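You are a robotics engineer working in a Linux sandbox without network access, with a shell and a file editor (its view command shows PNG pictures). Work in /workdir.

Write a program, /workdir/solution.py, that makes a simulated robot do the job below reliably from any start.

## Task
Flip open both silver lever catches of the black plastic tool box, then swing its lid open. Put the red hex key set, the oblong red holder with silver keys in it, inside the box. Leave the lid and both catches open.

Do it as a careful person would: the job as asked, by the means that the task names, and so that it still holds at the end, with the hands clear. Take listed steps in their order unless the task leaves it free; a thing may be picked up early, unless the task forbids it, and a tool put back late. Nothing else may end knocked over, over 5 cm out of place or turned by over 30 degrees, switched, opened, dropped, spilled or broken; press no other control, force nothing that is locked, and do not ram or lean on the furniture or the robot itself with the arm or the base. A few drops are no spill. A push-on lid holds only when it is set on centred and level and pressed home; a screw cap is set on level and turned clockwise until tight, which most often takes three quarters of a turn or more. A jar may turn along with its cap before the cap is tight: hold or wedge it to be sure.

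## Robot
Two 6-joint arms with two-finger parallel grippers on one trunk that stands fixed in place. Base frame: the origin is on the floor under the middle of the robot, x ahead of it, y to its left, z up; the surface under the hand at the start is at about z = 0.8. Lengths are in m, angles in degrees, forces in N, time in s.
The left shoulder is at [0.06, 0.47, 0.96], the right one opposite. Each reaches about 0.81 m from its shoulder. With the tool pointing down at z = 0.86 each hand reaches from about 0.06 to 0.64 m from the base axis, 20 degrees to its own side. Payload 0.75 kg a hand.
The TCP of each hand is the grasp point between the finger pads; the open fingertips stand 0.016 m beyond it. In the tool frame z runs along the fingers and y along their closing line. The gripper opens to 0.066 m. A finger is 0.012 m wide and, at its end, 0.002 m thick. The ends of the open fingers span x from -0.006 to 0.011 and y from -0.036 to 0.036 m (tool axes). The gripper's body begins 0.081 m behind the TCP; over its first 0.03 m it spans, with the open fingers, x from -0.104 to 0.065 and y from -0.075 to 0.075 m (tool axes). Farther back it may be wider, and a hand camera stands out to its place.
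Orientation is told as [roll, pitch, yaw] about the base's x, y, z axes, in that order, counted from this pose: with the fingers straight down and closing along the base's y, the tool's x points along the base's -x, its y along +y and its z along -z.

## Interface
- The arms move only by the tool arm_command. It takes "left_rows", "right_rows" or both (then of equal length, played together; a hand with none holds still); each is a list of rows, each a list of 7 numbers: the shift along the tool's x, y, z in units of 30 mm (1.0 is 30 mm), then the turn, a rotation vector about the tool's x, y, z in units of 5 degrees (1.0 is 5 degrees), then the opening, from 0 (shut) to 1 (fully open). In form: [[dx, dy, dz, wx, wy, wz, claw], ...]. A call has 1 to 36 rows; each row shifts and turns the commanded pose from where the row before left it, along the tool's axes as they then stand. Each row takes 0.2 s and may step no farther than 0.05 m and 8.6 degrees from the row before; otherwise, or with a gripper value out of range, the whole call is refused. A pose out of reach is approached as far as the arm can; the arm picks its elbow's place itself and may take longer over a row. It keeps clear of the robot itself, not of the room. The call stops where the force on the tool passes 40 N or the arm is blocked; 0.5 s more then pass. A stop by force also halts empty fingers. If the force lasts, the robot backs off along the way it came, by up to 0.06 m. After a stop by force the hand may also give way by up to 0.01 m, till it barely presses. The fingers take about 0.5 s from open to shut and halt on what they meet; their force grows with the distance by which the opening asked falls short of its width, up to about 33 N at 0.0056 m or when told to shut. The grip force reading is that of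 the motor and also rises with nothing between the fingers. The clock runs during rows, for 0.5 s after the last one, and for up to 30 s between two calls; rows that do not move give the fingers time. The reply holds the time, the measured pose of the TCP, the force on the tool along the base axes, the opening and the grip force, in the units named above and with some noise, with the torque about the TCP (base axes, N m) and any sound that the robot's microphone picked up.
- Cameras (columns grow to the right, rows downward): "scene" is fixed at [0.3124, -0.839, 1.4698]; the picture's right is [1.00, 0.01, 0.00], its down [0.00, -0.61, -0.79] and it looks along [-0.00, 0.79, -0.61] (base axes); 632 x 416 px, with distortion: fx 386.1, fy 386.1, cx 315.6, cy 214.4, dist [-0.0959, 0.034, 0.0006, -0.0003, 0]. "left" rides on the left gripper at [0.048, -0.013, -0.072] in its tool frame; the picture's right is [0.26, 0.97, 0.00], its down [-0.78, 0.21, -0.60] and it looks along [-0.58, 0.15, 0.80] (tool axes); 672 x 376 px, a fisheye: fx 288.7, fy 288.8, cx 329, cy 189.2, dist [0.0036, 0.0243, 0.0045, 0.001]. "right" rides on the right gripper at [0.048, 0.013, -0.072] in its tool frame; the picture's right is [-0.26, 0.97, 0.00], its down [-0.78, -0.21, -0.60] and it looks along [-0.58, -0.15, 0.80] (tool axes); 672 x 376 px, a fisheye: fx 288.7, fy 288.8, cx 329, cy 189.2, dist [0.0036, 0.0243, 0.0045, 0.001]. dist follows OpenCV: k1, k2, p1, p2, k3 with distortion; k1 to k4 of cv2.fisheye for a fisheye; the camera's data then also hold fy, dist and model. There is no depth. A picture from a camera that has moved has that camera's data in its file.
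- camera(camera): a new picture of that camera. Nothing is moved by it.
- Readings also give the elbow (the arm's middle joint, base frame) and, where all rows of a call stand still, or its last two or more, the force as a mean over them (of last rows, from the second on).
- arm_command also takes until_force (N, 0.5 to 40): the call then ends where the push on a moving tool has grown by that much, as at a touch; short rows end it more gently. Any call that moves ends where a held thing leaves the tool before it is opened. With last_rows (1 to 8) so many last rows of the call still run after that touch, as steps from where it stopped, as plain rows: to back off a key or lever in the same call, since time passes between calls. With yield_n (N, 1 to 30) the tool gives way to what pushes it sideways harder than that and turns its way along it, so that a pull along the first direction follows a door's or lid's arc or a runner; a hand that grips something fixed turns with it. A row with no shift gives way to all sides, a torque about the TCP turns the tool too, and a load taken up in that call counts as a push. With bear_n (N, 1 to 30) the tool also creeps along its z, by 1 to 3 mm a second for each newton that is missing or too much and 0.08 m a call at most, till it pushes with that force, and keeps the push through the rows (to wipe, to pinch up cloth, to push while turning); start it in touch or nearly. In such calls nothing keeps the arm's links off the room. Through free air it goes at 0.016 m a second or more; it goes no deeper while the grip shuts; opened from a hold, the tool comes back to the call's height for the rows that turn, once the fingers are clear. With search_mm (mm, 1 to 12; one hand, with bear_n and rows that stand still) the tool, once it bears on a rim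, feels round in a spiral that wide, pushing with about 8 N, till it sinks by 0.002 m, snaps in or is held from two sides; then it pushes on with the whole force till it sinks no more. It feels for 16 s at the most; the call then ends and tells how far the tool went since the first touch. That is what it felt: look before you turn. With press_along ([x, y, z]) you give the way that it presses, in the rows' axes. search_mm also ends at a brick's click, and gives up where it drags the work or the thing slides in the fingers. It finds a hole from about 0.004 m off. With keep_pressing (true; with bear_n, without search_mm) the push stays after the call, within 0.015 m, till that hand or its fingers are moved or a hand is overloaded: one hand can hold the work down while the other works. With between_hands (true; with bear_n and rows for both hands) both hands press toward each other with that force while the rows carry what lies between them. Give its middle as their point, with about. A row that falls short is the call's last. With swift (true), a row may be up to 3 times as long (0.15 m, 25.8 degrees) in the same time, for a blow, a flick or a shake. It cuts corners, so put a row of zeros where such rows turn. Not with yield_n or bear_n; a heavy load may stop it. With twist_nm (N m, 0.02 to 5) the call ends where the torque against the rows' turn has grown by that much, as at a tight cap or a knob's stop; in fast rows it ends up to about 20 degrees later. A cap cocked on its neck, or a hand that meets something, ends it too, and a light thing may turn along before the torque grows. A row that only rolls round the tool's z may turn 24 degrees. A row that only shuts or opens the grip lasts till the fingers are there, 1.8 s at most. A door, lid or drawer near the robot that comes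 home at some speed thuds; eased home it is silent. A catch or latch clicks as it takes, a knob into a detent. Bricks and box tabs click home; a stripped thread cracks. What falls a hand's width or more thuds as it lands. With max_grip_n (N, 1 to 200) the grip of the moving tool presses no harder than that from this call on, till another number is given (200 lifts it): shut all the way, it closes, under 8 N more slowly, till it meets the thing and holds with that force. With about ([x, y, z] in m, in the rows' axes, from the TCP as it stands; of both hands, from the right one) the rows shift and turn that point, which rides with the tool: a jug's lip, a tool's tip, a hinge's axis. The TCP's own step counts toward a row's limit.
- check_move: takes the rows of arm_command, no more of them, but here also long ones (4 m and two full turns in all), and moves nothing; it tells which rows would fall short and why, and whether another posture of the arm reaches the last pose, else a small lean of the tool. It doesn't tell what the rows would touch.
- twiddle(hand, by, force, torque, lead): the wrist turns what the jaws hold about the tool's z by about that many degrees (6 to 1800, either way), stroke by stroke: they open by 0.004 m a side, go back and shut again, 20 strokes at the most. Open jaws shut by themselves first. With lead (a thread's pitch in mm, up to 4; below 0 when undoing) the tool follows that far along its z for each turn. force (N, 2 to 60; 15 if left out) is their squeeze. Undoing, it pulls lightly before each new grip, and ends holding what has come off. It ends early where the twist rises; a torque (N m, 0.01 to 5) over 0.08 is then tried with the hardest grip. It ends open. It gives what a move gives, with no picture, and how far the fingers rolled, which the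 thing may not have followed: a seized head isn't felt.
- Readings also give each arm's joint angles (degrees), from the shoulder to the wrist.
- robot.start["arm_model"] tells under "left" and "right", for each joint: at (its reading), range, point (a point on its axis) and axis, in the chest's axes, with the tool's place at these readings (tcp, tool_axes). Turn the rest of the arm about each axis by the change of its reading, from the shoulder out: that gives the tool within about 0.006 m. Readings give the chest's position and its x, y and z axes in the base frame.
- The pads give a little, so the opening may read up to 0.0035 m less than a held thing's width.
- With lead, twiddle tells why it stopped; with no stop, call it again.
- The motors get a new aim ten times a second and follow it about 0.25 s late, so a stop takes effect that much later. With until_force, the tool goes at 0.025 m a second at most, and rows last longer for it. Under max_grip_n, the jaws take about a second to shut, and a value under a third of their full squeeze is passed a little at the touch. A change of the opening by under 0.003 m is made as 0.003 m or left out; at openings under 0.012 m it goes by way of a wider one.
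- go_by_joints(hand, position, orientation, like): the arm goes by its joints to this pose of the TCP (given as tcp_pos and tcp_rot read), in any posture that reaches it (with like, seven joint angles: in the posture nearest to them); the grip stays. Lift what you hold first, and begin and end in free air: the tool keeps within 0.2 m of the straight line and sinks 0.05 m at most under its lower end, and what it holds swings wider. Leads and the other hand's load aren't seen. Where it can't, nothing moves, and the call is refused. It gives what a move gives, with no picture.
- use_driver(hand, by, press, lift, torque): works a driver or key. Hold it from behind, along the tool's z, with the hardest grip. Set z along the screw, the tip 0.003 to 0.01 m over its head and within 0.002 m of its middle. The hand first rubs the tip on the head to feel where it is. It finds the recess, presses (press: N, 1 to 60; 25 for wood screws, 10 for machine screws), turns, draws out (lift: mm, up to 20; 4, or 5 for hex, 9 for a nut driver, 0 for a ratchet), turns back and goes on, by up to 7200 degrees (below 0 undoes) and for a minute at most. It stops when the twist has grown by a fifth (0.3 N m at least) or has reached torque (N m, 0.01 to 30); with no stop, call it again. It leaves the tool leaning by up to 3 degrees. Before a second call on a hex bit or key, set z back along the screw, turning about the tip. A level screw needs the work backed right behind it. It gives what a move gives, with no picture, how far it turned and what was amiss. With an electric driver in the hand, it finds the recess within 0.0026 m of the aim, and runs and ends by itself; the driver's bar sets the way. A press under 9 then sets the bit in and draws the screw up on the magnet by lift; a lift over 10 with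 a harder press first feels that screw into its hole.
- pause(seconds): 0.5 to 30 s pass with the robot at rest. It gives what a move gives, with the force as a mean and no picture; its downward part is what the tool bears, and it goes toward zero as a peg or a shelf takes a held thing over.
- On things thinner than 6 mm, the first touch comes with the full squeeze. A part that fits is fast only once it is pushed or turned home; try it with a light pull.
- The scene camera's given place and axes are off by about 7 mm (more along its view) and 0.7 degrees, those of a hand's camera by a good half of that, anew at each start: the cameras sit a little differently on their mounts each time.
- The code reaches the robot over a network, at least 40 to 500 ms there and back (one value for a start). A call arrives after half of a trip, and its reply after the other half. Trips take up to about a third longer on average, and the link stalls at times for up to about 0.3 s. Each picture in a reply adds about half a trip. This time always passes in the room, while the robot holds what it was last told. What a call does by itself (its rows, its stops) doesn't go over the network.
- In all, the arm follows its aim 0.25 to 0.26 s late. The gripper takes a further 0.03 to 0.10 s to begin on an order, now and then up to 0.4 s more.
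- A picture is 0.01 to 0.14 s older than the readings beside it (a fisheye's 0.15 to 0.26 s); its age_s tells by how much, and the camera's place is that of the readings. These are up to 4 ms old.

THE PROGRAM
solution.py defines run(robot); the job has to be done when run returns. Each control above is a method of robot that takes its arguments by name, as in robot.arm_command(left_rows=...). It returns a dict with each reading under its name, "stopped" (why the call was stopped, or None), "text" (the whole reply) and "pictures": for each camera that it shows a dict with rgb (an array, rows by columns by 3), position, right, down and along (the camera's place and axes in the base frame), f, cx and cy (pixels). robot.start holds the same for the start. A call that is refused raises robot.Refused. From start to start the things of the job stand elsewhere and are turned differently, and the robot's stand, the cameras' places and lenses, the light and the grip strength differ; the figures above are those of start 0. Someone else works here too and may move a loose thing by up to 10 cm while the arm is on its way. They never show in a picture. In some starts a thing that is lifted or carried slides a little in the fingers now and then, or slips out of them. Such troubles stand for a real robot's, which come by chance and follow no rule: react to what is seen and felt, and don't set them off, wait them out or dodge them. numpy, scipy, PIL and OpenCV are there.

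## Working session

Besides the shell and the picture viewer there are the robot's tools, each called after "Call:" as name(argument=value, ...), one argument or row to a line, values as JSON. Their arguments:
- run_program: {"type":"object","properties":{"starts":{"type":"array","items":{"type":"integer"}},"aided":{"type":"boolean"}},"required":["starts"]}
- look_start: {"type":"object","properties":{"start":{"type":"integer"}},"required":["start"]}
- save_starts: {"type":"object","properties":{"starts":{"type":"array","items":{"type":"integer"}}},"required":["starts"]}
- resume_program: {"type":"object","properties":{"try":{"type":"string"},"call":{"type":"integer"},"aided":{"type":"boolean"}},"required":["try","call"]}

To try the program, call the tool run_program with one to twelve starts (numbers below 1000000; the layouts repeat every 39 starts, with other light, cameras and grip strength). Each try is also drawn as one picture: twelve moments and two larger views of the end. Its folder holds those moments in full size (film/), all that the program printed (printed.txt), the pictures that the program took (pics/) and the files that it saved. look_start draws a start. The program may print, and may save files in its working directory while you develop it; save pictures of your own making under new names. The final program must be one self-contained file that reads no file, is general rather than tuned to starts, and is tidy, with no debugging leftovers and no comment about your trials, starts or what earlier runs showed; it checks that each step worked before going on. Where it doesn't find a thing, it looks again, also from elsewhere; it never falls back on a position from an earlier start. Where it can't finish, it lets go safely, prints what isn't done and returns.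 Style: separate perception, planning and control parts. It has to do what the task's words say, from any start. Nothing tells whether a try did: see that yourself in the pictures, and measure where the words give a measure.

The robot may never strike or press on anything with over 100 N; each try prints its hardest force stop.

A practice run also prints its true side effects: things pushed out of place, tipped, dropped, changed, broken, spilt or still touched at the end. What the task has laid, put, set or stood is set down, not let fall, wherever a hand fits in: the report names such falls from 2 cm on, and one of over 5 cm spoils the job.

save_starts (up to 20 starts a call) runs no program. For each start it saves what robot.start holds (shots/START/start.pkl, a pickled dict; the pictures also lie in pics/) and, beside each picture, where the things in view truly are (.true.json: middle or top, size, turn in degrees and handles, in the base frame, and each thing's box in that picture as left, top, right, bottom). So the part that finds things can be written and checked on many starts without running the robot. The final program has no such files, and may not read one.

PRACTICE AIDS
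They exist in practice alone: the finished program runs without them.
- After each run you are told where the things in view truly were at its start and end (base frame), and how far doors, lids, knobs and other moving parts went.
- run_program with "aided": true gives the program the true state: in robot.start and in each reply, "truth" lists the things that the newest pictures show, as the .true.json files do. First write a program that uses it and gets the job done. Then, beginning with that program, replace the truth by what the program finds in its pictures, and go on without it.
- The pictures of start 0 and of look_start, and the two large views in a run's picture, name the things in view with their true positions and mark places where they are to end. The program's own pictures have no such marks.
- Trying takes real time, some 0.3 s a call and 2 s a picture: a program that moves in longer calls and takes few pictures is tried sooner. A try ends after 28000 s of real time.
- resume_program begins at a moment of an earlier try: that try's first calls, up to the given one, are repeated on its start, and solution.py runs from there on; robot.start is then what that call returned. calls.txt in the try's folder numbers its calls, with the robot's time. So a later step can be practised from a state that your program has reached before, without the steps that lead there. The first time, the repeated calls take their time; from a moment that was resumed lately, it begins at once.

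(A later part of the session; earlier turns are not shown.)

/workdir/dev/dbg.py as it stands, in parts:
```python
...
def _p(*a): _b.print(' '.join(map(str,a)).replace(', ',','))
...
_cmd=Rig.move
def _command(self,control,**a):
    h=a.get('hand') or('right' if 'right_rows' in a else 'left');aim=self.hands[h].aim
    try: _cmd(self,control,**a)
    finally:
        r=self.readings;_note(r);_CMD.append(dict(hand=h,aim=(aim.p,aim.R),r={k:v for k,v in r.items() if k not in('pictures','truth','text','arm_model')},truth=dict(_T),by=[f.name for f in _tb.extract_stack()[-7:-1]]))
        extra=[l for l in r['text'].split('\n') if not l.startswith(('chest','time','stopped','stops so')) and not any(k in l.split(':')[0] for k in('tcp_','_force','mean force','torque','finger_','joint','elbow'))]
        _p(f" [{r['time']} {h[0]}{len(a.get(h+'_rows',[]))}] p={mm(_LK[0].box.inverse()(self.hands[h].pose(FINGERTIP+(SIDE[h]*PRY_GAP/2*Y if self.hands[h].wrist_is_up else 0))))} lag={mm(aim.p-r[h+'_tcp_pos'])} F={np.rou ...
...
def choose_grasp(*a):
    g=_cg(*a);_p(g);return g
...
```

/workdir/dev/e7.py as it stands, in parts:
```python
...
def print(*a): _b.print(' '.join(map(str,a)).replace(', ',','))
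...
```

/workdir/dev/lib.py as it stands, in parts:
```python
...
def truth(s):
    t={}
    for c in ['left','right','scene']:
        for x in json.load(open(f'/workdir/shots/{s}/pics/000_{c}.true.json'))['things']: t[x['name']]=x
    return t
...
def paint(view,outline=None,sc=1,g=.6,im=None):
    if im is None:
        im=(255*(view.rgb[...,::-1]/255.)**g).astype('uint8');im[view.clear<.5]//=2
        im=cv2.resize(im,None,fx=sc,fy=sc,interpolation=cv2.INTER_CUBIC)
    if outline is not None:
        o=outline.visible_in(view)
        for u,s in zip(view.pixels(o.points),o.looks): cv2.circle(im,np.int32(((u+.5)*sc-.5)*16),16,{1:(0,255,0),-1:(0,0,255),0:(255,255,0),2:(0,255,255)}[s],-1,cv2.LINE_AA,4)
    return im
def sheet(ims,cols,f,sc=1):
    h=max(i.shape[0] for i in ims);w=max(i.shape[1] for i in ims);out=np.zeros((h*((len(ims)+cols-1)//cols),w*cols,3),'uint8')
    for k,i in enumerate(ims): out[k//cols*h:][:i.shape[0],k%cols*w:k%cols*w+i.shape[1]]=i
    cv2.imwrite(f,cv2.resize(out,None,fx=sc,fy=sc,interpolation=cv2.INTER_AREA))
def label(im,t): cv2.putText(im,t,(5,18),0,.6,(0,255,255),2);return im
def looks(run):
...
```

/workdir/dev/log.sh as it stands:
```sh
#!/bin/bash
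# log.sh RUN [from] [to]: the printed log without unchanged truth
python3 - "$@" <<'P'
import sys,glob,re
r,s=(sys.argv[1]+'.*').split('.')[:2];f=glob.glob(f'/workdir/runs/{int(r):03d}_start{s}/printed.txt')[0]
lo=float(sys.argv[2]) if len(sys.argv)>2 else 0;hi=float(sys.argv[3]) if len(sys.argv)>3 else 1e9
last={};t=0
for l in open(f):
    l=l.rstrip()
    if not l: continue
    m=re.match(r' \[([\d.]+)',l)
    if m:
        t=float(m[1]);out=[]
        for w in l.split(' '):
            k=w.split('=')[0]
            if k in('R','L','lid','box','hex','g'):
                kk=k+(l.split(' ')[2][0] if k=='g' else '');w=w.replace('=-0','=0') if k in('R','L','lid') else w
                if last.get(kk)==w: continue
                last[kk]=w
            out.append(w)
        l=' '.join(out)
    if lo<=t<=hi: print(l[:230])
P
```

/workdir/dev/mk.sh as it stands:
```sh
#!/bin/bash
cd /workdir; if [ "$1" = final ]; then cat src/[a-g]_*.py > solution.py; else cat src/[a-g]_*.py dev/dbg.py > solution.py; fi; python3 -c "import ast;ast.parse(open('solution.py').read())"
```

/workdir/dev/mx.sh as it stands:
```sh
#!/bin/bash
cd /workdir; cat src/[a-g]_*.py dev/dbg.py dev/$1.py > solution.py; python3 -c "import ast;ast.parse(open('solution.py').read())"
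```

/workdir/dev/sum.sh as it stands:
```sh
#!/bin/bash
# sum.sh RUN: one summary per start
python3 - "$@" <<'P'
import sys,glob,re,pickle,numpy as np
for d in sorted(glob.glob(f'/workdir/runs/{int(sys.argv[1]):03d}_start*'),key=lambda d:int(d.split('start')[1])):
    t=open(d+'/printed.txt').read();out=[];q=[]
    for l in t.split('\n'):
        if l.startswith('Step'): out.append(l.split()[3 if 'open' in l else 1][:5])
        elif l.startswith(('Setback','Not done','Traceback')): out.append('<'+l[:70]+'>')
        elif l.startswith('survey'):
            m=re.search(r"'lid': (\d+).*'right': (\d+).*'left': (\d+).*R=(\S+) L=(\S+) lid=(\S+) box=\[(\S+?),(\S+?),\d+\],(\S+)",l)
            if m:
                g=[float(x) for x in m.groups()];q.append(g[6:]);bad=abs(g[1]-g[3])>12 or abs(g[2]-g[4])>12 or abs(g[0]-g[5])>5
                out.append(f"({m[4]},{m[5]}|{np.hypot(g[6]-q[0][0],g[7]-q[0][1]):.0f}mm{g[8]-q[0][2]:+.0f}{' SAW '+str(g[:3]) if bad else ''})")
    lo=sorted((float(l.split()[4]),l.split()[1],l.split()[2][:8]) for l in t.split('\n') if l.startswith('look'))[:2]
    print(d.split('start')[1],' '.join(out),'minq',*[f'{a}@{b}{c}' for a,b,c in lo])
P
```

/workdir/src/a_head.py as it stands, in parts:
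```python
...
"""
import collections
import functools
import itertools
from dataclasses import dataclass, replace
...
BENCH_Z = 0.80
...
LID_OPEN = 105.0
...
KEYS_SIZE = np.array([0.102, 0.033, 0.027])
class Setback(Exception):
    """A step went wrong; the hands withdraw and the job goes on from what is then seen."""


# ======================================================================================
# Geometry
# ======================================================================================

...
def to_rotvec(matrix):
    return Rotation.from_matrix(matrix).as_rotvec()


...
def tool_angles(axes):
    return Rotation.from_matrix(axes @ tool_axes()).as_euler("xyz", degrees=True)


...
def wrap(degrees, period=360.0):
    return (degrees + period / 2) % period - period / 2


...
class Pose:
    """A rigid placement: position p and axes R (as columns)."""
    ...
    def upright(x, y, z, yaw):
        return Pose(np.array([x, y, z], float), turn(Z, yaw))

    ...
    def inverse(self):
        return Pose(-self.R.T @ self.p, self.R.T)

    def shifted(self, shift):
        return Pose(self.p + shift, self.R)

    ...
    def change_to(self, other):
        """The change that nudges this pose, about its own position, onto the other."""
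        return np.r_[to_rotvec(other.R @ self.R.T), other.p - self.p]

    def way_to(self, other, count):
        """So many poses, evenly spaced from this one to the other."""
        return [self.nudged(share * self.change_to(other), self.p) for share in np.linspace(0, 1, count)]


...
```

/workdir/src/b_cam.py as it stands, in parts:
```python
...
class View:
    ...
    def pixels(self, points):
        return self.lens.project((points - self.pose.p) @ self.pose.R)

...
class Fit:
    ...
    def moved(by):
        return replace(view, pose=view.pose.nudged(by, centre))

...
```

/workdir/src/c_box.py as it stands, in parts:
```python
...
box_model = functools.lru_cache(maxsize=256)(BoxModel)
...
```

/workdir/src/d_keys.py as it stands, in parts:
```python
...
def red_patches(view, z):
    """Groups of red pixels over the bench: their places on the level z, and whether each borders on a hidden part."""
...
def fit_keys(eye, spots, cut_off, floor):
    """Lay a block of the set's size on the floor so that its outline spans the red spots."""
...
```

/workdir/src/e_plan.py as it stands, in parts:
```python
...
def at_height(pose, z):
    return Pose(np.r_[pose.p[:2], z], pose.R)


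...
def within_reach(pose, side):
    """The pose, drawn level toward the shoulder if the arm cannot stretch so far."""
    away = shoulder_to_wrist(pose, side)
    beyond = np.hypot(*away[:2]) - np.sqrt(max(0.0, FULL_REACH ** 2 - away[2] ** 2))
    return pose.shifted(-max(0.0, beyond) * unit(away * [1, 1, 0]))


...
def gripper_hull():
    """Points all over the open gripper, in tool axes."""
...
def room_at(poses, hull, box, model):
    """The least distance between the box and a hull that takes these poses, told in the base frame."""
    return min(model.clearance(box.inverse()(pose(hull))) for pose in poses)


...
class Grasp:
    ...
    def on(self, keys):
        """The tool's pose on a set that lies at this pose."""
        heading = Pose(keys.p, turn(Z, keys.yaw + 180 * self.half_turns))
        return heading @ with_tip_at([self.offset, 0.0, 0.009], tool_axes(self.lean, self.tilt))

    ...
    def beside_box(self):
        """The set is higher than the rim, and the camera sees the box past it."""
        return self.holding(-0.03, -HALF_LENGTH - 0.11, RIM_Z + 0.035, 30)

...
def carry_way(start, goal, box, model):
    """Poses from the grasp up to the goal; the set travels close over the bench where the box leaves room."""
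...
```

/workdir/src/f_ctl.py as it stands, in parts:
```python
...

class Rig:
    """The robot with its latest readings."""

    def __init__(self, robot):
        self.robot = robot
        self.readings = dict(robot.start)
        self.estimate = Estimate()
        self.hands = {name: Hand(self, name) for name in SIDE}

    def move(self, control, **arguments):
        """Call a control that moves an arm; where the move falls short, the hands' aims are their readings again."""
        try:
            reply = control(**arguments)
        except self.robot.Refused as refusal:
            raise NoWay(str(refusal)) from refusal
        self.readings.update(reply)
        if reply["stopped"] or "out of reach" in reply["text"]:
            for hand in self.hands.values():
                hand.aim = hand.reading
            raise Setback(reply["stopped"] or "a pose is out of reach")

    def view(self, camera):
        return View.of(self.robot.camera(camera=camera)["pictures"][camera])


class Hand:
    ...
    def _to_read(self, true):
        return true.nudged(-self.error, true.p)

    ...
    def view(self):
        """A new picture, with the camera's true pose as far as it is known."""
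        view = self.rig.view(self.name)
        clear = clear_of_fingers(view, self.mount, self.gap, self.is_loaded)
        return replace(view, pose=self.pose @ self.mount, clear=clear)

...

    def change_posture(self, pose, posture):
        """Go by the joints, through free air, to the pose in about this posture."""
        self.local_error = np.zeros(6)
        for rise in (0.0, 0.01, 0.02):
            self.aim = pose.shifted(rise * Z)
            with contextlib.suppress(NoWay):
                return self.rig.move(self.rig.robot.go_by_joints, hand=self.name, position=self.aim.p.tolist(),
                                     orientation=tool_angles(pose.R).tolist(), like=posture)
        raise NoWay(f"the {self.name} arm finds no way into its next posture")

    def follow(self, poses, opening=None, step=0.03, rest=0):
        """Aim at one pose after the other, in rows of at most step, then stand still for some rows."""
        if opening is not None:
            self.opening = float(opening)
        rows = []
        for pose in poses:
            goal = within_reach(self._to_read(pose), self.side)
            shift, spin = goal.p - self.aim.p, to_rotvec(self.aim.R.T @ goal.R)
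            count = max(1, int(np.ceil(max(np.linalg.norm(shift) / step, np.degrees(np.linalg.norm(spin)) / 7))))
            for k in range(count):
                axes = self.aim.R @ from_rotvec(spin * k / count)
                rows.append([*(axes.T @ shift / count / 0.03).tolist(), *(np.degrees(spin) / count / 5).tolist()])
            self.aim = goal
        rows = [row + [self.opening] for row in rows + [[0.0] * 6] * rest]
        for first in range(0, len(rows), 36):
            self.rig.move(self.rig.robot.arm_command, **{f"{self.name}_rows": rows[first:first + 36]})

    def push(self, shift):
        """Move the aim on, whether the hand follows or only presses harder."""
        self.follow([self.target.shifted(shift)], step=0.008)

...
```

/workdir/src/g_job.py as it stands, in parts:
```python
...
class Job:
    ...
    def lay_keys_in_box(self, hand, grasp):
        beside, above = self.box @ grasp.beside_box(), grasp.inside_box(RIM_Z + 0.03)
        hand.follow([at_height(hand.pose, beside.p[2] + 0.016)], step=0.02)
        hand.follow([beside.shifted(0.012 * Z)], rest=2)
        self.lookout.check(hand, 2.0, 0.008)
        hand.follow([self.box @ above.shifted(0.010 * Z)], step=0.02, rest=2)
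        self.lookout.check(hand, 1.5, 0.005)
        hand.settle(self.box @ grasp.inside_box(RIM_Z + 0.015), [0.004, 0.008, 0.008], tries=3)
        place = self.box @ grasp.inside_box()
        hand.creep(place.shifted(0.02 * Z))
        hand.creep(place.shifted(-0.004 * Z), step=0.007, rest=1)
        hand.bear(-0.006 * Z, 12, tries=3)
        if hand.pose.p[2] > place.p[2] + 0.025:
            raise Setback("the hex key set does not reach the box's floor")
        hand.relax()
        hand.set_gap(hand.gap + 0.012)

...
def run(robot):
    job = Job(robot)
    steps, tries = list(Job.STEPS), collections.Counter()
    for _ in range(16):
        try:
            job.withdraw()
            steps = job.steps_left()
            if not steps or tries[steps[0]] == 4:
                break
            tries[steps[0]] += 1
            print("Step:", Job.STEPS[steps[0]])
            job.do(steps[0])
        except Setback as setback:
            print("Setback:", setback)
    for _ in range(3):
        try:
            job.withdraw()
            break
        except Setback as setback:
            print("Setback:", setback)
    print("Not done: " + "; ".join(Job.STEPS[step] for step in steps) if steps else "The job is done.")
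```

```bash
cd /workdir && cat > dev/sub.py <<'P'
def sub(f,a,b):
    f='/workdir/'+f;t=open(f).read();assert t.count(a)==1,(f,t.count(a),a);open(f,'w').write(t.replace(a,b))
P
cd dev && python3 - <<'P'
from sub import sub
t=open('/workdir/src/f_ctl.py').read()
a=t.index('    def move(self, control');b=t.index('    def view(self, camera)')
sub('src/f_ctl.py',t[a:b],'''    def move(self, mover, aim, control, **arguments):
        """Call a control that gives the hand mover a new aim. After a stop, both hands aim at where they are."""
        try:
            reply = control(**arguments)
        except self.robot.Refused as refusal:
            raise Refusal(str(refusal)) from refusal
        self.readings.update(reply)
        mover.aim = aim
        if reply["stopped"]:
            for hand in self.hands.values():
                hand.aim = hand.reading
            raise Setback(reply["stopped"])
        if "out of reach" in reply["text"]:
            mover.aim = mover.reading
            raise Setback("a pose is out of reach")

''')
a=t.index('    def change_posture(');b=t.index('    def push(self')
sub('src/f_ctl.py',t[a:b],'''    def change_posture(self, pose, posture):
        """Go by the joints, through free air, to the pose or a little above it, in about this posture."""
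        self.local_error = np.zeros(6)
        for aim in (pose.shifted(rise * Z) for rise in (0.0, 0.01, 0.02)):
            with contextlib.suppress(Refusal):
                self.rig.move(self, aim, self.rig.robot.go_by_joints, hand=self.name, like=posture,
                              position=aim.p.tolist(), orientation=tool_angles(aim.R).tolist())
                return
        raise Setback(f"the {self.name} arm finds no way into its next posture")

    def follow(self, poses, opening=None, step=0.03, rest=0):
        """Aim at one pose after the other, in rows of at most step, then stand still for some rows."""
        if opening is not None:
            self.opening = float(opening)
        aims = [self.aim]
        for pose in poses:
            goal = within_reach(self._to_read(pose), self.side)
            spin, shift = np.linalg.norm(aims[-1].change_to(goal).reshape(2, 3), axis=1)
            aims += aims[-1].way_to(goal, 2 + int(max(shift / step, np.degrees(spin) / 7)))[1:]
        aims += [aims[-1]] * rest
        for first in range(0, len(aims) - 1, MOST_ROWS):
            stretch = aims[first:first + MOST_ROWS + 1]
            rows = [row_for(before.inverse() @ after, self.opening) for before, after in zip(stretch, stretch[1:])]
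            self.rig.move(self, stretch[-1], self.rig.robot.arm_command, **{f"{self.name}_rows": rows})

''')
sub('src/f_ctl.py','''class Rig:
''','''MOST_ROWS = 36


def row_for(step, opening):
    """The row of arm_command for a step that is told in the tool's own axes."""
    return [*(step.p / 0.03).tolist(), *(np.degrees(to_rotvec(step.R)) / 5).tolist(), opening]


class Rig:
''')
sub('src/a_head.py','import collections\n','import collections\nimport contextlib\n')
sub('src/a_head.py','''is then seen."""
''','''is then seen."""


class Refusal(Setback):
    """The robot refused a call, and nothing moved."""
''')
sub('src/g_job.py','''        hand.follow([at_height(hand.pose, beside.p[2] + 0.016)], step=0.02)
        hand.follow([beside.shifted(0.012 * Z)], rest=2)
''','''        hand.follow(carry_way(hand.pose, beside.shifted(0.016 * Z), self.box, self.lookout.model), step=0.02, rest=2)
''')
sub('src/g_job.py','range(16)','range(24)')
sub('src/g_job.py','tries[steps[0]] == 4','tries[steps[0]] == 7')
sub('dev/dbg.py','''def _command(self,control,**a):
    h=a.get('hand') or('right' if 'right_rows' in a else 'left');aim=self.hands[h].aim
    try: _cmd(self,control,**a)''','''def _command(self,mover,aim,control,**a):
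    h=mover.name
    try: _cmd(self,mover,aim,control,**a)
    except Refusal as e: _p('REFUSED',e);raise''')
P
python3 - <<'P'
from lib import *
m=box_model(LID_OPEN,80,80)
for s in range(39):
    T=truth(s);b=T['tool box'];h=T['hex key set'];B=Pose.upright(*b['centre'][:2],.8,0);K=Pose.upright(*h['centre'][:2],.8,h['yaw'])
    t=time.time();g=choose_grasp(K,B,m);t=time.time()-t
    w=carry_way(g.on(K),(B@g.beside_box()).shifted(.016*Z),B,m)
    print(s,B.p[:2],(B.inverse()(K.p)[:2]*1000).round(),round(wrap(K.yaw+180*g.half_turns)),(g.tilt,g.lean,g.offset),'low' if len(w)==3 else 'HIGH',round(1000*room_at([g.on(K)],gripper_hull(),B,m)),round(t,2))
P
```

```text
0 [ 0.45 -0.05] [ -23. -354.] 84 (0, 0, 0) low 83 0.01
1 [ 0.45 -0.05] [  -4. -375.] 24 (0, 0, 0) low 95 0.01
2 [ 0.4  -0.05] [ -13. -342.] 101 (0, 0, 0) low 64 0.03
3 [ 0.45 -0.05] [-134. -321.] 113 (0, 0, 0) low 62 0.03
4 [ 0.4  -0.05] [ -21. -415.] 4 (0, 0, 0) low 163 0.01
5 [ 0.45 -0.05] [ -54. -363.] 60 (0, 0, 0) low 75 0.01
6 [ 0.4  -0.05] [ -59. -412.] -28 (0, 0, 0) low 151 0.01
7 [ 0.45 -0.05] [  29. -375.] 38 (0, 0, 0) low 82 0.01
8 [ 0.45 -0.05] [-122. -330.] 67 (0, 0, 0) low 76 0.01
9 [ 0.4  -0.05] [  26. -349.] 15 (0, 0, 0) low 80 0.01
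10 [ 0.4  -0.05] [  -7. -333.] 30 (0, 0, 0) low 54 0.01
11 [ 0.5  -0.05] [ -54. -251.] 94 (-15, 0, 0) HIGH 58 0.01
12 [ 0.4 -0.1] [-121. -275.] 61 (0, 0, 0) low 39 0.01
13 [ 0.4  -0.05] [ -42. -281.] 83 (0, 0, 0) low 33 0.01
14 [ 0.4  -0.05] [ -18. -249.] 90 (-15, 0, 0) HIGH 23 0.01
15 [ 0.45 -0.05] [  46. -305.] 75 (0, 0, -0.012) low 25 0.01
16 [ 0.5  -0.05] [  28. -264.] -21 (0, 0, -0.012) HIGH 29 0.01
17 [ 0.5  -0.05] [  49. -296.] 130 (-15, 0, 0) low 30 0.03
18 [ 0.45 -0.05] [  -8. -239.] 66 (-15, 0, 0) HIGH 24 0.01
19 [ 0.4  -0.05] [  -9. -303.] 121 (0, 0, 0) low 36 0.03
20 [ 0.4 -0.1] [-116. -293.] -37 (0, 0, 0) low 66 0.03
21 [ 0.45 -0.05] [ -46. -406.] 65 (0, 0, 0) low 116 0.01
22 [ 0.4  -0.05] [-119. -264.] 39 (0, 0, 0) low 36 0.01
23 [ 0.45 -0.05] [  24. -404.] 134 (0, 0, 0) low 113 0.03
24 [ 0.5  -0.05] [  46. -408.] 135 (-15, 0, 0) low 136 0.03
25 [ 0.4  -0.05] [  23. -233.] 132 (0, -10, 0) HIGH 24 0.03
26 [ 0.45 -0.05] [  15. -242.] -11 (0, 10, 0) HIGH 26 0.01
27 [ 0.4  -0.05] [-115. -266.] -32 (0, 0, 0) low 50 0.03
28 [ 0.45 -0.05] [ -47. -420.] -33 (0, 0, 0) low 156 0.03
29 [ 0.4 -0.1] [  33. -383.] 13 (0, 0, 0) low 117 0.01
30 [ 0.4 -0.1] [ -77. -242.] -16 (0, 0, 0) low 26 0.01
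31 [ 0.4  -0.05] [ -82. -326.] -38 (0, 0, 0) low 71 0.03
32 [ 0.4  -0.05] [   5. -366.] 83 (0, 0, 0) low 79 0.01
33 [ 0.5  -0.05] [  31. -349.] -13 (-15, 0, 0) low 88 0.01
34 [ 0.45 -0.05] [-117. -300.] 104 (0, 0, 0) low 38 0.03
35 [ 0.45 -0.05] [  18. -282.] -79 (0, 0, 0) low 34 0.03
36 [ 0.45 -0.05] [   1. -308.] 7 (0, 0, 0) low 51 0.01
37 [ 0.5  -0.05] [ -44. -349.] 76 (-15, 0, 0) low 111 0.01
38 [ 0.45 -0.05] [  28. -376.] 83 (0, 0, 0) low 82 0.01
```

```bash
cd /workdir && dev/mk.sh
```

```text
(no output)
```

Call:
run_program(
  starts=[50,53,54,56,63,65,74],
  aided=true,
)

```text
start 50: the program ran to its end; ended at 303 s after 159 calls; force stops 0; side effects: none; picture: runs/024_start50/film.png
truly, at the start (base frame, m): left tool box catch middle [0.428, 0.045, 0.865], turned to 0.0 degrees (shut 0.0, open 80.0); right tool box catch middle [0.428, -0.145, 0.865], turned to 0.0 degrees (shut 0.0, open 80.0); tool box lid middle [0.498, -0.05, 0.9], turned to -0.0 degrees (shut 0.0, open 105.0); hex key set middle [0.446, -0.301, 0.814], turned 94.0 degrees; tool box middle [0.5, -0.05, 0.837], turned -90.0 degrees; spoke middle [0.598, 0.044, 0.802], turned 176.0 degrees
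truly, at the end (base frame, m): left tool box catch middle [0.418, 0.043, 0.84], turned to 80.0 degrees (shut 0.0, open 80.0); right tool box catch middle [0.417, -0.147, 0.84], turned to 80.0 degrees (shut 0.0, open 80.0); tool box lid middle [0.62, -0.053, 0.926], turned to 105.0 degrees (shut 0.0, open 105.0); hex key set middle [0.509, -0.129, 0.818], turned 88.0 degrees; tool box top [0.51, -0.053, 0.804], turned -90.0 degrees; spoke nipple middle [0.619, -0.307, 0.803], turned -105.0 degrees; spoke nipple middle [0.618, -0.414, 0.803], turned 151.0 degrees; tool box middle [0.509, -0.053, 0.837], turned -90.0 degrees; spoke nipple middle [0.635, -0.359, 0.803], turned -64.0 degrees; spoke nipple middle [0.633, -0.261, 0.803], turned 31.0 degrees; spoke nipple middle [0.632, -0.22, 0.803], turned -136.0 degrees
truly, parts that move: left tool box catch turns from 0 (shut) to 80 (open) degrees: 0 at the start, 0 to 80 on the way, 80 at the end; right tool box catch turns from 0 (shut) to 80 (open) degrees: 0 at the start, 0 to 80 on the way, 80 at the end; tool box lid turns from 0 (shut) to 105 (open) degrees: -0 at the start, -0 to 105 on the way, 105 at the end; kitchen scale tare button slides from 0 (shut) to 2 (open) mm: -0 at the start, -0 to -0 on the way, -0 at the end

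start 53: the program ran to its end; ended at 282 s after 134 calls; force stops 0; side effects: none; picture: runs/024_start53/film.png
truly, at the start (base frame, m): left tool box catch middle [0.328, 0.045, 0.865], turned to 0.0 degrees (shut 0.0, open 80.0); right tool box catch middle [0.328, -0.145, 0.865], turned to 0.0 degrees (shut 0.0, open 80.0); tool box lid middle [0.398, -0.05, 0.9], turned to -0.0 degrees (shut 0.0, open 105.0); hex key set middle [0.382, -0.299, 0.814], turned -90.0 degrees; tool box middle [0.4, -0.05, 0.837], turned -90.0 degrees; spoke middle [0.498, 0.044, 0.802], turned 176.0 degrees; spoke middle [0.512, 0.034, 0.802], turned 4.0 degrees; spoke nipple middle [0.518, -0.414, 0.803], turned 151.0 degrees; spoke middle [0.526, 0.035, 0.802], turned 177.0 degrees; spoke middle [0.539, 0.018, 0.802], turned 4.0 degrees; spoke middle [0.554, 0.047, 0.802], turned 5.0 degrees; spoke middle [0.567, 0.029, 0.802], turned 4.0 degrees; spoke middle [0.581, 0.036, 0.802], turned 177.0 degrees; spoke middle [0.595, 0.028, 0.802], turned 177.0 degrees
truly, at the end (base frame, m): left tool box catch middle [0.321, 0.051, 0.84], turned to 80.0 degrees (shut 0.0, open 80.0); right tool box catch middle [0.318, -0.139, 0.84], turned to 80.0 degrees (shut 0.0, open 80.0); tool box lid middle [0.522, -0.047, 0.926], turned to 105.0 degrees (shut 0.0, open 105.0); hex key set middle [0.414, -0.125, 0.818], turned -90.0 degrees; tool box top [0.412, -0.045, 0.804], turned -91.0 degrees; tool box middle [0.411, -0.045, 0.837], turned -91.0 degrees; spoke middle [0.498, 0.044, 0.802], turned 176.0 degrees; spoke key middle [0.583, -0.532, 0.804], turned 30.0 degrees; kitchen scale tare button middle [0.395, -0.724, 0.879], slid to -0.0 (shut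 0.0, open 0.002)
truly, parts that move: left tool box catch turns from 0 (shut) to 80 (open) degrees: 0 at the start, 0 to 80 on the way, 80 at the end; right tool box catch turns from 0 (shut) to 80 (open) degrees: 0 at the start, 0 to 80 on the way, 80 at the end; tool box lid turns from 0 (shut) to 105 (open) degrees: -0 at the start, -0 to 105 on the way, 105 at the end; kitchen scale tare button slides from 0 (shut) to 2 (open) mm: -0 at the start, -0 to -0 on the way, -0 at the end

start 54: the program ran to its end; ended at 236 s after 136 calls; force stops 0; side effects: none; picture: runs/024_start54/film.png
truly, at the start (base frame, m): left tool box catch middle [0.378, 0.045, 0.865], turned to 0.0 degrees (shut 0.0, open 80.0); right tool box catch middle [0.378, -0.145, 0.865], turned to 0.0 degrees (shut 0.0, open 80.0); tool box lid middle [0.448, -0.05, 0.9], turned to -0.0 degrees (shut 0.0, open 105.0); hex key set middle [0.496, -0.355, 0.814], turned -105.0 degrees; tool box middle [0.45, -0.05, 0.837], turned -90.0 degrees; spoke middle [0.548, 0.044, 0.802], turned 176.0 degrees; spoke middle [0.562, 0.034, 0.802], turned 4.0 degrees; spoke middle [0.576, 0.035, 0.802], turned 177.0 degrees; spoke middle [0.589, 0.018, 0.802], turned 4.0 degrees; spoke middle [0.604, 0.047, 0.802], turned 5.0 degrees
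truly, at the end (base frame, m): left tool box catch middle [0.365, 0.047, 0.84], turned to 80.0 degrees (shut 0.0, open 80.0); right tool box catch middle [0.361, -0.143, 0.84], turned to 80.0 degrees (shut 0.0, open 80.0); tool box lid middle [0.565, -0.052, 0.926], turned to 105.0 degrees (shut 0.0, open 105.0); hex key set middle [0.453, -0.122, 0.818], turned -93.0 degrees; tool box top [0.455, -0.05, 0.804], turned -91.0 degrees; tool box middle [0.454, -0.05, 0.837], turned -91.0 degrees; shop rag middle [0.625, 0.452, 0.801], its own corners [[0.521, 0.494, 0.801], [0.522, 0.494, 0.803], [0.721, 0.503, 0.802], [0.72, 0.506, 0.801]], 52% lying open
truly, parts that move: left tool box catch turns from 0 (shut) to 80 (open) degrees: 0 at the start, 0 to 80 on the way, 80 at the end; right tool box catch turns from 0 (shut) to 80 (open) degrees: 0 at the start, 0 to 80 on the way, 80 at the end; tool box lid turns from 0 (shut) to 105 (open) degrees: -0 at the start, -0 to 105 on the way, 105 at the end

start 56: the program ran to its end; ended at 254 s after 141 calls; force stops 0; side effects: none; picture: runs/024_start56/film.png
truly, at the start (base frame, m): left tool box catch middle [0.428, 0.045, 0.865], turned to 0.0 degrees (shut 0.0, open 80.0); right tool box catch middle [0.428, -0.145, 0.865], turned to 0.0 degrees (shut 0.0, open 80.0); tool box lid middle [0.498, -0.05, 0.9], turned to -0.0 degrees (shut 0.0, open 105.0); hex key set middle [0.549, -0.346, 0.814], turned -50.0 degrees; tool box middle [0.5, -0.05, 0.837], turned -90.0 degrees
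truly, at the end (base frame, m): left tool box catch middle [0.414, 0.048, 0.84], turned to 80.0 degrees (shut 0.0, open 80.0); right tool box catch middle [0.413, -0.142, 0.84], turned to 80.0 degrees (shut 0.0, open 80.0); tool box lid middle [0.615, -0.048, 0.926], turned to 105.0 degrees (shut 0.0, open 105.0); hex key set middle [0.508, -0.123, 0.818], turned -92.0 degrees; tool box top [0.505, -0.047, 0.804], turned -90.0 degrees; tool box middle [0.505, -0.047, 0.837], turned -90.0 degrees
truly, parts that move: left tool box catch turns from 0 (shut) to 80 (open) degrees: 0 at the start, 0 to 80 on the way, 80 at the end; right tool box catch turns from 0 (shut) to 80 (open) degrees: 0 at the start, 0 to 80 on the way, 80 at the end; tool box lid turns from 0 (shut) to 105 (open) degrees: -0 at the start, -0 to 105 on the way, 105 at the end; kitchen scale tare button slides from 0 (shut) to 2 (open) mm: -0 at the start, -0 to -0 on the way, -0 at the end

start 63: the program ran to its end; ended at 384 s after 229 calls; force stops 0; side effects: none; picture: runs/024_start63/film.png
truly, at the start (base frame, m): left tool box catch middle [0.428, 0.045, 0.865], turned to 0.0 degrees (shut 0.0, open 80.0); right tool box catch middle [0.428, -0.145, 0.865], turned to 0.0 degrees (shut 0.0, open 80.0); tool box lid middle [0.498, -0.05, 0.9], turned to -0.0 degrees (shut 0.0, open 105.0); hex key set middle [0.546, -0.458, 0.814], turned 135.0 degrees; tool box middle [0.5, -0.05, 0.837], turned -90.0 degrees; spoke middle [0.598, 0.044, 0.802], turned 176.0 degrees
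truly, at the end (base frame, m): left tool box catch middle [0.414, 0.048, 0.84], turned to 80.0 degrees (shut 0.0, open 80.0); right tool box catch middle [0.412, -0.142, 0.84], turned to 80.0 degrees (shut 0.0, open 80.0); tool box lid middle [0.615, -0.049, 0.926], turned to 105.0 degrees (shut 0.0, open 105.0); hex key set middle [0.597, -0.493, 0.814], turned 134.0 degrees; tool box top [0.505, -0.048, 0.804], turned -91.0 degrees; tool box middle [0.504, -0.048, 0.837], turned -91.0 degrees
truly, parts that move: left tool box catch turns from 0 (shut) to 80 (open) degrees: 0 at the start, 0 to 80 on the way, 80 at the end; right tool box catch turns from 0 (shut) to 80 (open) degrees: 0 at the start, 0 to 80 on the way, 80 at the end; tool box lid turns from 0 (shut) to 105 (open) degrees: -0 at the start, -0 to 105 on the way, 105 at the end; kitchen scale tare button slides from 0 (shut) to 2 (open) mm: -0 at the start, -0 to -0 on the way, -0 at the end

start 65: the program ran to its end; ended at 254 s after 137 calls; force stops 0; side effects: none; picture: runs/024_start65/film.png
truly, at the start (base frame, m): left tool box catch middle [0.378, 0.045, 0.865], turned to 0.0 degrees (shut 0.0, open 80.0); right tool box catch middle [0.378, -0.145, 0.865], turned to 0.0 degrees (shut 0.0, open 80.0); tool box lid middle [0.448, -0.05, 0.9], turned to -0.0 degrees (shut 0.0, open 105.0); hex key set middle [0.465, -0.292, 0.814], turned 169.0 degrees; tool box middle [0.45, -0.05, 0.837], turned -90.0 degrees; spoke nipple middle [0.568, -0.414, 0.803], turned 151.0 degrees; spoke middle [0.604, 0.047, 0.802], turned 5.0 degrees
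truly, at the end (base frame, m): left tool box catch middle [0.367, 0.046, 0.84], turned to 80.0 degrees (shut 0.0, open 80.0); right tool box catch middle [0.364, -0.144, 0.84], turned to 80.0 degrees (shut 0.0, open 80.0); tool box lid middle [0.567, -0.053, 0.926], turned to 105.0 degrees (shut 0.0, open 105.0); hex key set middle [0.454, -0.131, 0.818], turned -92.0 degrees; tool box top [0.457, -0.051, 0.804], turned -91.0 degrees; tool box middle [0.457, -0.051, 0.837], turned -91.0 degrees; spoke nipple middle [0.634, -0.397, 0.803], turned -28.0 degrees; shop rag middle [0.625, 0.452, 0.801], its own corners [[0.521, 0.494, 0.801], [0.522, 0.494, 0.803], [0.721, 0.503, 0.802], [0.72, 0.506, 0.801]], 52% lying open
truly, parts that move: left tool box catch turns from 0 (shut) to 80 (open) degrees: 0 at the start, 0 to 80 on the way, 80 at the end; right tool box catch turns from 0 (shut) to 80 (open) degrees: 0 at the start, 0 to 80 on the way, 80 at the end; tool box lid turns from 0 (shut) to 105 (open) degrees: -0 at the start, -0 to 105 on the way, 105 at the end; kitchen scale tare button slides from 0 (shut) to 2 (open) mm: -0 at the start, -0 to -0 on the way, -0 at the end

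start 74: the program ran to its end; ended at 230 s after 137 calls; force stops 0; side effects: none; picture: runs/024_start74/film.png
truly, at the start (base frame, m): left tool box catch middle [0.378, 0.045, 0.865], turned to 0.0 degrees (shut 0.0, open 80.0); right tool box catch middle [0.378, -0.145, 0.865], turned to 0.0 degrees (shut 0.0, open 80.0); tool box lid middle [0.448, -0.05, 0.9], turned to -0.0 degrees (shut 0.0, open 105.0); hex key set middle [0.468, -0.332, 0.814], turned 101.0 degrees; tool box middle [0.45, -0.05, 0.837], turned -90.0 degrees; spoke nipple middle [0.568, -0.414, 0.803], turned 151.0 degrees; spoke middle [0.604, 0.047, 0.802], turned 5.0 degrees
truly, at the end (base frame, m): left tool box catch middle [0.369, 0.049, 0.84], turned to 80.0 degrees (shut 0.0, open 80.0); right tool box catch middle [0.366, -0.141, 0.84], turned to 80.0 degrees (shut 0.0, open 80.0); tool box lid middle [0.57, -0.049, 0.926], turned to 105.0 degrees (shut 0.0, open 105.0); hex key set middle [0.458, -0.122, 0.818], turned -92.0 degrees; tool box top [0.459, -0.047, 0.804], turned -91.0 degrees; tool box middle [0.459, -0.047, 0.837], turned -91.0 degrees; shop rag middle [0.625, 0.452, 0.801], its own corners [[0.521, 0.494, 0.801], [0.522, 0.494, 0.803], [0.721, 0.503, 0.802], [0.72, 0.506, 0.801]], 52% lying open
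truly, parts that move: left tool box catch turns from 0 (shut) to 80 (open) degrees: 0 at the start, 0 to 80 on the way, 80 at the end; right tool box catch turns from 0 (shut) to 80 (open) degrees: 0 at the start, 0 to 80 on the way, 80 at the end; tool box lid turns from 0 (shut) to 105 (open) degrees: -0 at the start, -0 to 105 on the way, 105 at the end; kitchen scale tare button slides from 0 (shut) to 2 (open) mm: -0 at the start, -0 to -0 on the way, -0 at the end
```

```bash
cd /workdir && dev/sum.sh 24; grep -h Grasp runs/024*/printed.txt | uniq -c
```

```text
50 (0,0|0mm+0) right (0,0|0mm+0) <Setback: the box is not seen where it was> (0,0|3mm+0) right (0,0|3mm+0) (80,0|7mm+0) left (80,80|8mm-1) lid (80,80|9mm+0) put (80,80|9mm+0) minq 0.38@9reach_be 0.41@7open_cat
53 (0,0|0mm+0) right (0,0|0mm+0) (80,0|5mm-1) left (80,80|10mm-1) lid (80,80|12mm-1) put (80,80|12mm-1) minq 0.34@4open_cat 0.44@6reach_be
54 (0,0|0mm+0) right (0,0|0mm+0) (80,0|3mm-1) left (80,80|4mm-1) lid (80,80|4mm-1) put (80,80|4mm-1) minq 0.36@6reach_be 0.43@4open_cat
56 (0,0|0mm+0) right (0,0|0mm+0) (80,0|3mm+0) left (80,80|4mm+0) lid (80,80|6mm+0) put (80,80|6mm+0) minq 0.49@4open_cat 0.5@20lay_keys
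63 (0,0|0mm+0) right (0,0|0mm+0) (80,0|3mm+0) left (80,80|1mm-1) lid (80,80|4mm-1) put <Setback: the hex key set is not seen where it was> (80,80|4mm-1) put <Setback: the hex key set is not found> (80,80|4mm-1) put <Setback: the hex key set is not found> (80,80|4mm-1) put <Setback: the hex key set is not found> (80,80|4mm-1) put <Setback: the hex key set is not found> (80,80|4mm-1) put <Setback: the hex key set is not found> (80,80|4mm-1) put <Setback: the hex key set is not found> (80,80|4mm-1) <Not done: put the hex key set in the box> minq 0.43@6reach_be 0.45@4open_cat
65 (0,0|0mm+0) right (0,0|0mm+0) (80,0|3mm-1) left (80,80|4mm-1) lid (80,80|7mm-1) put (80,80|7mm-1) minq 0.38@6reach_be 0.41@4open_cat
74 (0,0|0mm+0) right (0,0|0mm+0) (80,0|4mm-1) left (80,80|5mm-1) lid (80,80|9mm-1) put (80,80|9mm-1) minq 0.4@6reach_be 0.43@4open_cat
      2 Grasp(half_turns=0,tilt=-15,lean=0,offset=0)
      2 Grasp(half_turns=0,tilt=0,lean=0,offset=0)
      2 Grasp(half_turns=0,tilt=0,lean=0,offset=-0.012)
      4 Grasp(half_turns=0,tilt=-15,lean=0,offset=0)
      1 Grasp(half_turns=1,tilt=-15,lean=0,offset=0)
      2 Grasp(half_turns=1,tilt=0,lean=10,offset=0)
      2 Grasp(half_turns=1,tilt=0,lean=0,offset=0)
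```

```bash
cd /workdir/dev && ./log.sh 24.63 180 250 | grep -v '^look\|^survey' | cut -c1-150 | head -34; cat v1.py v4.py
```

```text
 [182.9 r16] p=[-148,-320,235] lag=[-5,-3,12] F=[17,6,3]
keys 17 ([554,-459,800],134,0.6,1.0)
Grasp(half_turns=0,tilt=-15,lean=0,offset=0)
 [188.9 r26] p=[49,-412,116] lag=[0,-3,24] F=[31,-1,2]
keys 18 ([542,-458,800],134,1.2,0.46)
Grasp(half_turns=0,tilt=-15,lean=0,offset=0)
 [190.7 r5] p=[32,-413,66] lag=[4,-2,22] F=[23,0,-2] hex=[597,-493,814],134
keys 19 ([591,-488,800],137,3.0,0.46)
Grasp(half_turns=1,tilt=-15,lean=0,offset=0)
 [197.7 r31] p=[83,-443,133] lag=[1,0,3] F=[4,1,7]
keys 20 None
Setback: the hex key set is not seen where it was
 [198.7 r1] p=[83,-443,129] lag=[0,0,3] F=[3,1,5]
 [200.3 r5] p=[74,-436,165] lag=[0,1,29] F=[-1,0,-10]
 [203.3 r11] p=[-202,-284,250] lag=[-6,1,5] F=[12,6,4]
 [205.7 r9] p=[-158,-109,177] lag=[5,4,6] F=[-7,-13,-2]
 [212.9 r16] p=[-24,-170,189] lag=[3,-2,7] F=[-21,-14,-9]
keys 23 None
Step: put the hex key set in the box
 [217.2 r16] p=[-151,-319,234] lag=[-4,-3,12] F=[16,5,2]
keys 24 None
 [219.4 r7] p=[-73,-413,240] lag=[0,-2,5] F=[-20,0,-9]
keys 25 None
 [222.0 r9] p=[-74,-237,240] lag=[1,0,6] F=[-19,-10,-9]
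keys 26 None
 [225.2 r12] p=[-211,-467,238] lag=[-3,-4,5] F=[15,0,5]
keys 27 None
 [229.0 r15] p=[-195,-111,240] lag=[1,1,7] F=[-15,-14,-10]
keys 28 None
keys 28 None
Setback: the hex key set is not found
 [231.1 r6] p=[-212,-278,244] lag=[1,-5,8] F=[10,8,6]
 [233.5 r9] p=[-155,-108,175] lag=[2,4,8] F=[-8,-12,-2]
 [240.7 r16] p=[-24,-170,188] lag=[3,-2,8] F=[-22,-15,-9]
from lib import *
import sys
ims=[]
for a in sys.argv[1:]:
  run,ks=a.split(':');L=looks(run)
  for k in map(int,ks.split(',')):
    e=L[k];m=box_model(**{n:round(a) for n,a in e['tang'].items()})
    f=fit_box(e['view'],m,e['box'],e['pose'].p,2,.008);v=replace(e['view'],pose=f.pose)
    ims.append(label(paint(v,m.outline(f.pose.p),sc=1)[::-1,::-1].copy(),f"{e['id']} {e['step'][:12]} {f.quality:.2f} {f.support:.0f}"))
sheet(ims,2 if len(ims)<5 else 3,'../view/a.png')
from lib import *
import sys
L=looks(sys.argv[1]);ims=[]
for k in map(int,sys.argv[2:]):
    e=L[k];im=(255*(e['view'].rgb[...,::-1]/255.)**.5).astype('uint8')
    ims.append(label(cv2.resize(im[20:220,150:400],None,fx=2,fy=2,interpolation=cv2.INTER_CUBIC)[::-1,::-1].copy(),e['id']))
sheet(ims,4,'../view/a.png')
```

```bash
cd /workdir/dev && cat > v5.py <<'P'
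from lib import *
import sys
ims=[]
for a in sys.argv[1:]:
  run,ks=a.split(':');L=looks(run)
  for k in map(int,ks.split(',')):
    e=L[k];v=e['view'];im=paint(v,g=.8);out=[]
    for spots,cut in red_patches(v,BENCH_Z+KEYS_SIZE[2]/2):
        K=fit_keys(v.pose.p,spots,cut,BENCH_Z);out.append((len(spots),(K.pose.p[:2]*1000).round().tolist(),round(K.pose.yaw),round(K.misfit*1000,1),round(K.share_seen,2)))
        px=v.pixels(np.c_[spots,np.full(len(spots),BENCH_Z+KEYS_SIZE[2]/2)])
        cv2.polylines(im,[cv2.convexHull(np.int32(px))],True,(0,255,0),1)
    print(e['id'],out,e['truth'].get('hex key set',{}).get('centre'))
    ims.append(label(im[::-1,::-1].copy(),e['id']))
sheet(ims,2,'../view/a.png')
P
rm -f ../view/a.png; python3 v5.py 24.63:18,19,20,24,25,27
```

```text
24.63.18 [(2514, [542.0, -458.0], 134, 1.2, 0.46)] [0.546, -0.458, 0.814]
24.63.19 [(3479, [591.0, -488.0], 137, 3.0, 0.46)] [0.597, -0.493, 0.814]
24.63.20 [(4084, [620.0, -496.0], 159, 34.8, 0.29)] [0.597, -0.493, 0.814]
24.63.24 [(1009, [613.0, -487.0], 155, 16.7, 1.0)] [0.597, -0.493, 0.814]
24.63.25 [(1466, [615.0, -495.0], 153, 18.8, 1.0)] [0.597, -0.493, 0.814]
24.63.27 [(1118, [610.0, -498.0], 145, 21.9, 0.5)] [0.597, -0.493, 0.814]
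```

View /workdir/view/a.png

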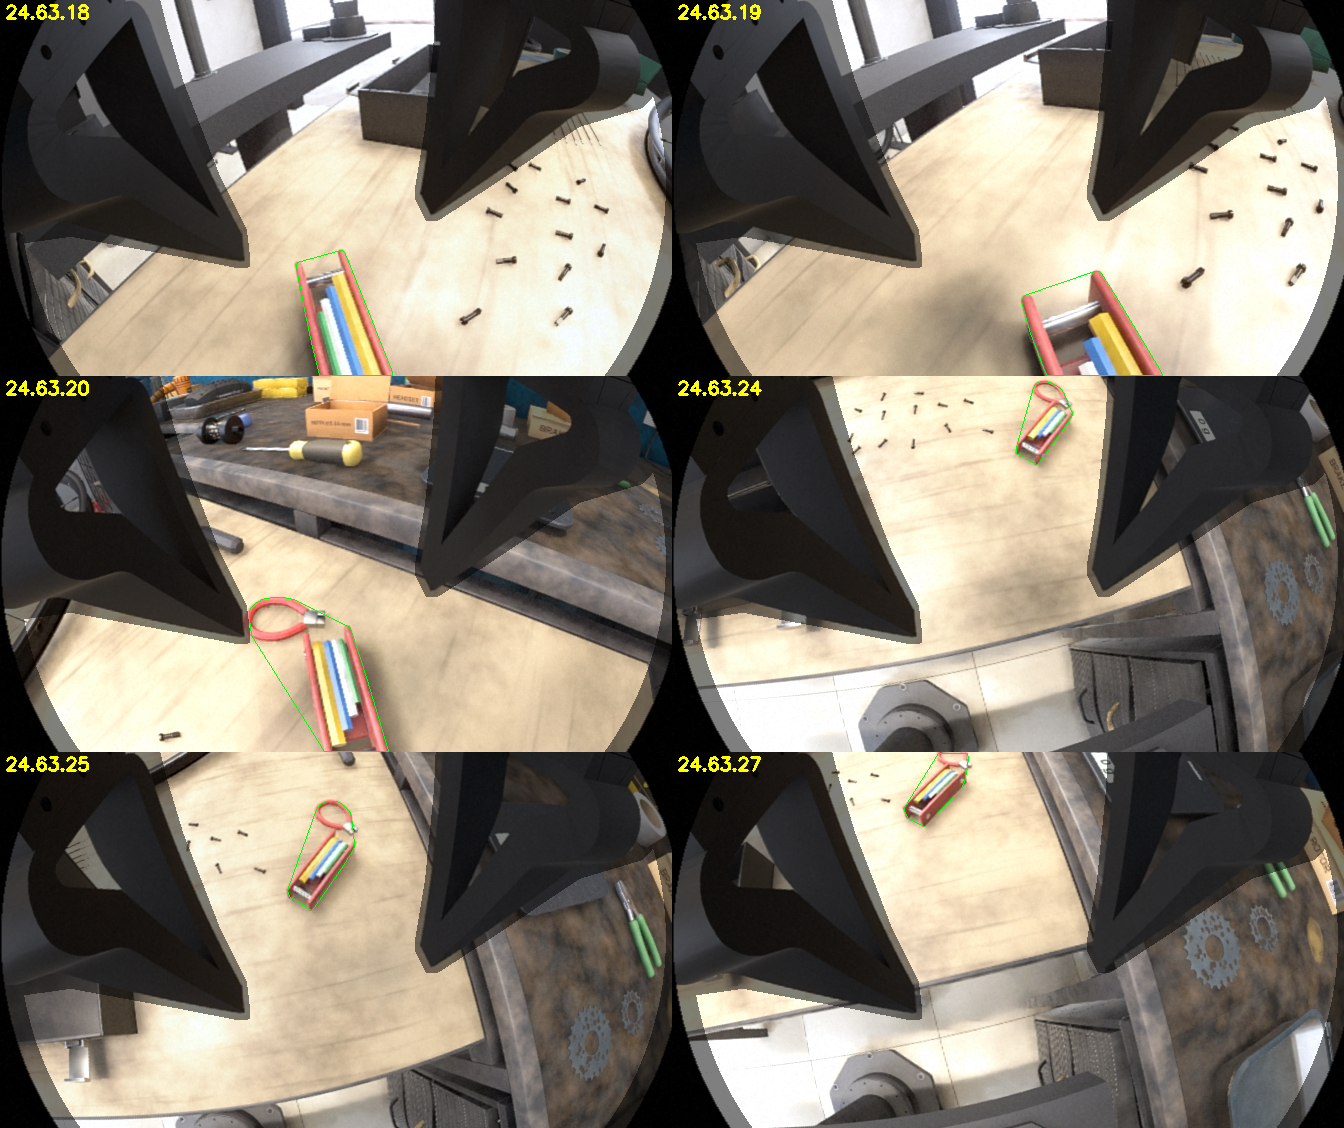

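```bash
cd /workdir/dev && ./log.sh 24.50 25 62 | cut -c1-150 | head -24; rm -f ../view/a.png; python3 v1.py 24.50:4,5 24.53:4 24.54:6
```

```text
 [30.1 r0] p=[-169,-180,234] lag=[-3,-1,7] F=[14,5,-3] [12,-18,0,149,-74,-57,45]
 [33.0 l11] p=[-29,-2,146] lag=[1,1,-8] F=[2,-4,6] g=0.0
 [34.5 l3] p=[-27,-1,118] lag=[-2,2,-14] F=[9,-11,11] box=[501,-51,837],-90
 [35.8 l3] p=[-26,-2,118] lag=[-4,6,-36] F=[6,-8,20] box=[502,-52,837],-90
 [37.0 l2] p=[-26,-2,118] lag=[-5,8,-44] F=[8,-8,24] box=[502,-53,837],-90
 [38.2 l2] p=[-25,-3,118] lag=[-6,9,-52] F=[7,-8,28] box=[503,-53,837],-90
 [40.2 r6] p=[-124,-191,135] lag=[3,1,4] F=[-12,-5,2] g=38.1
Setback: the box is not seen where it was
 [41.9 r1] p=[-124,-191,135] lag=[0,0,0] F=[1,0,4]
 [44.0 r7] p=[-143,-229,188] lag=[3,1,13] F=[1,2,-11]
 [45.7 r4] p=[-161,-189,234] lag=[-3,1,7] F=[10,2,0]
 [49.5 r0] p=[-204,-277,252] lag=[1,2,5] F=[-9,-7,-8] [30,-15,0,105,0,90,30]
 [51.0 r1] p=[-209,-276,251] lag=[1,0,2] F=[-6,-2,-4] g=65.9
 [52.8 l5] p=[-26,-3,119] lag=[0,0,0] F=[-5,5,0]
 [55.0 l7] p=[-46,21,175] lag=[1,-1,23] F=[1,0,-9] box=[502,-52,837],-90
 [58.4 l13] p=[-201,377,255] lag=[-2,2,3] F=[11,-7,4] g=65.9
 [61.0 r9] p=[-160,-100,182] lag=[2,5,6] F=[-8,-12,-2]
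look 5 _survey r 0.71 206 box [509,-55] 1.0 moved [-5,4,0] [0.0,-0.8,0.2] local [0,0,0] [0,0,0]
survey {'lid': 0,'right': 0,'left': 0} true  R=0 L=0 lid=-0 box=[502,-52,837],-90 hex=[446,-301,814],94
Step: open the right catch
```

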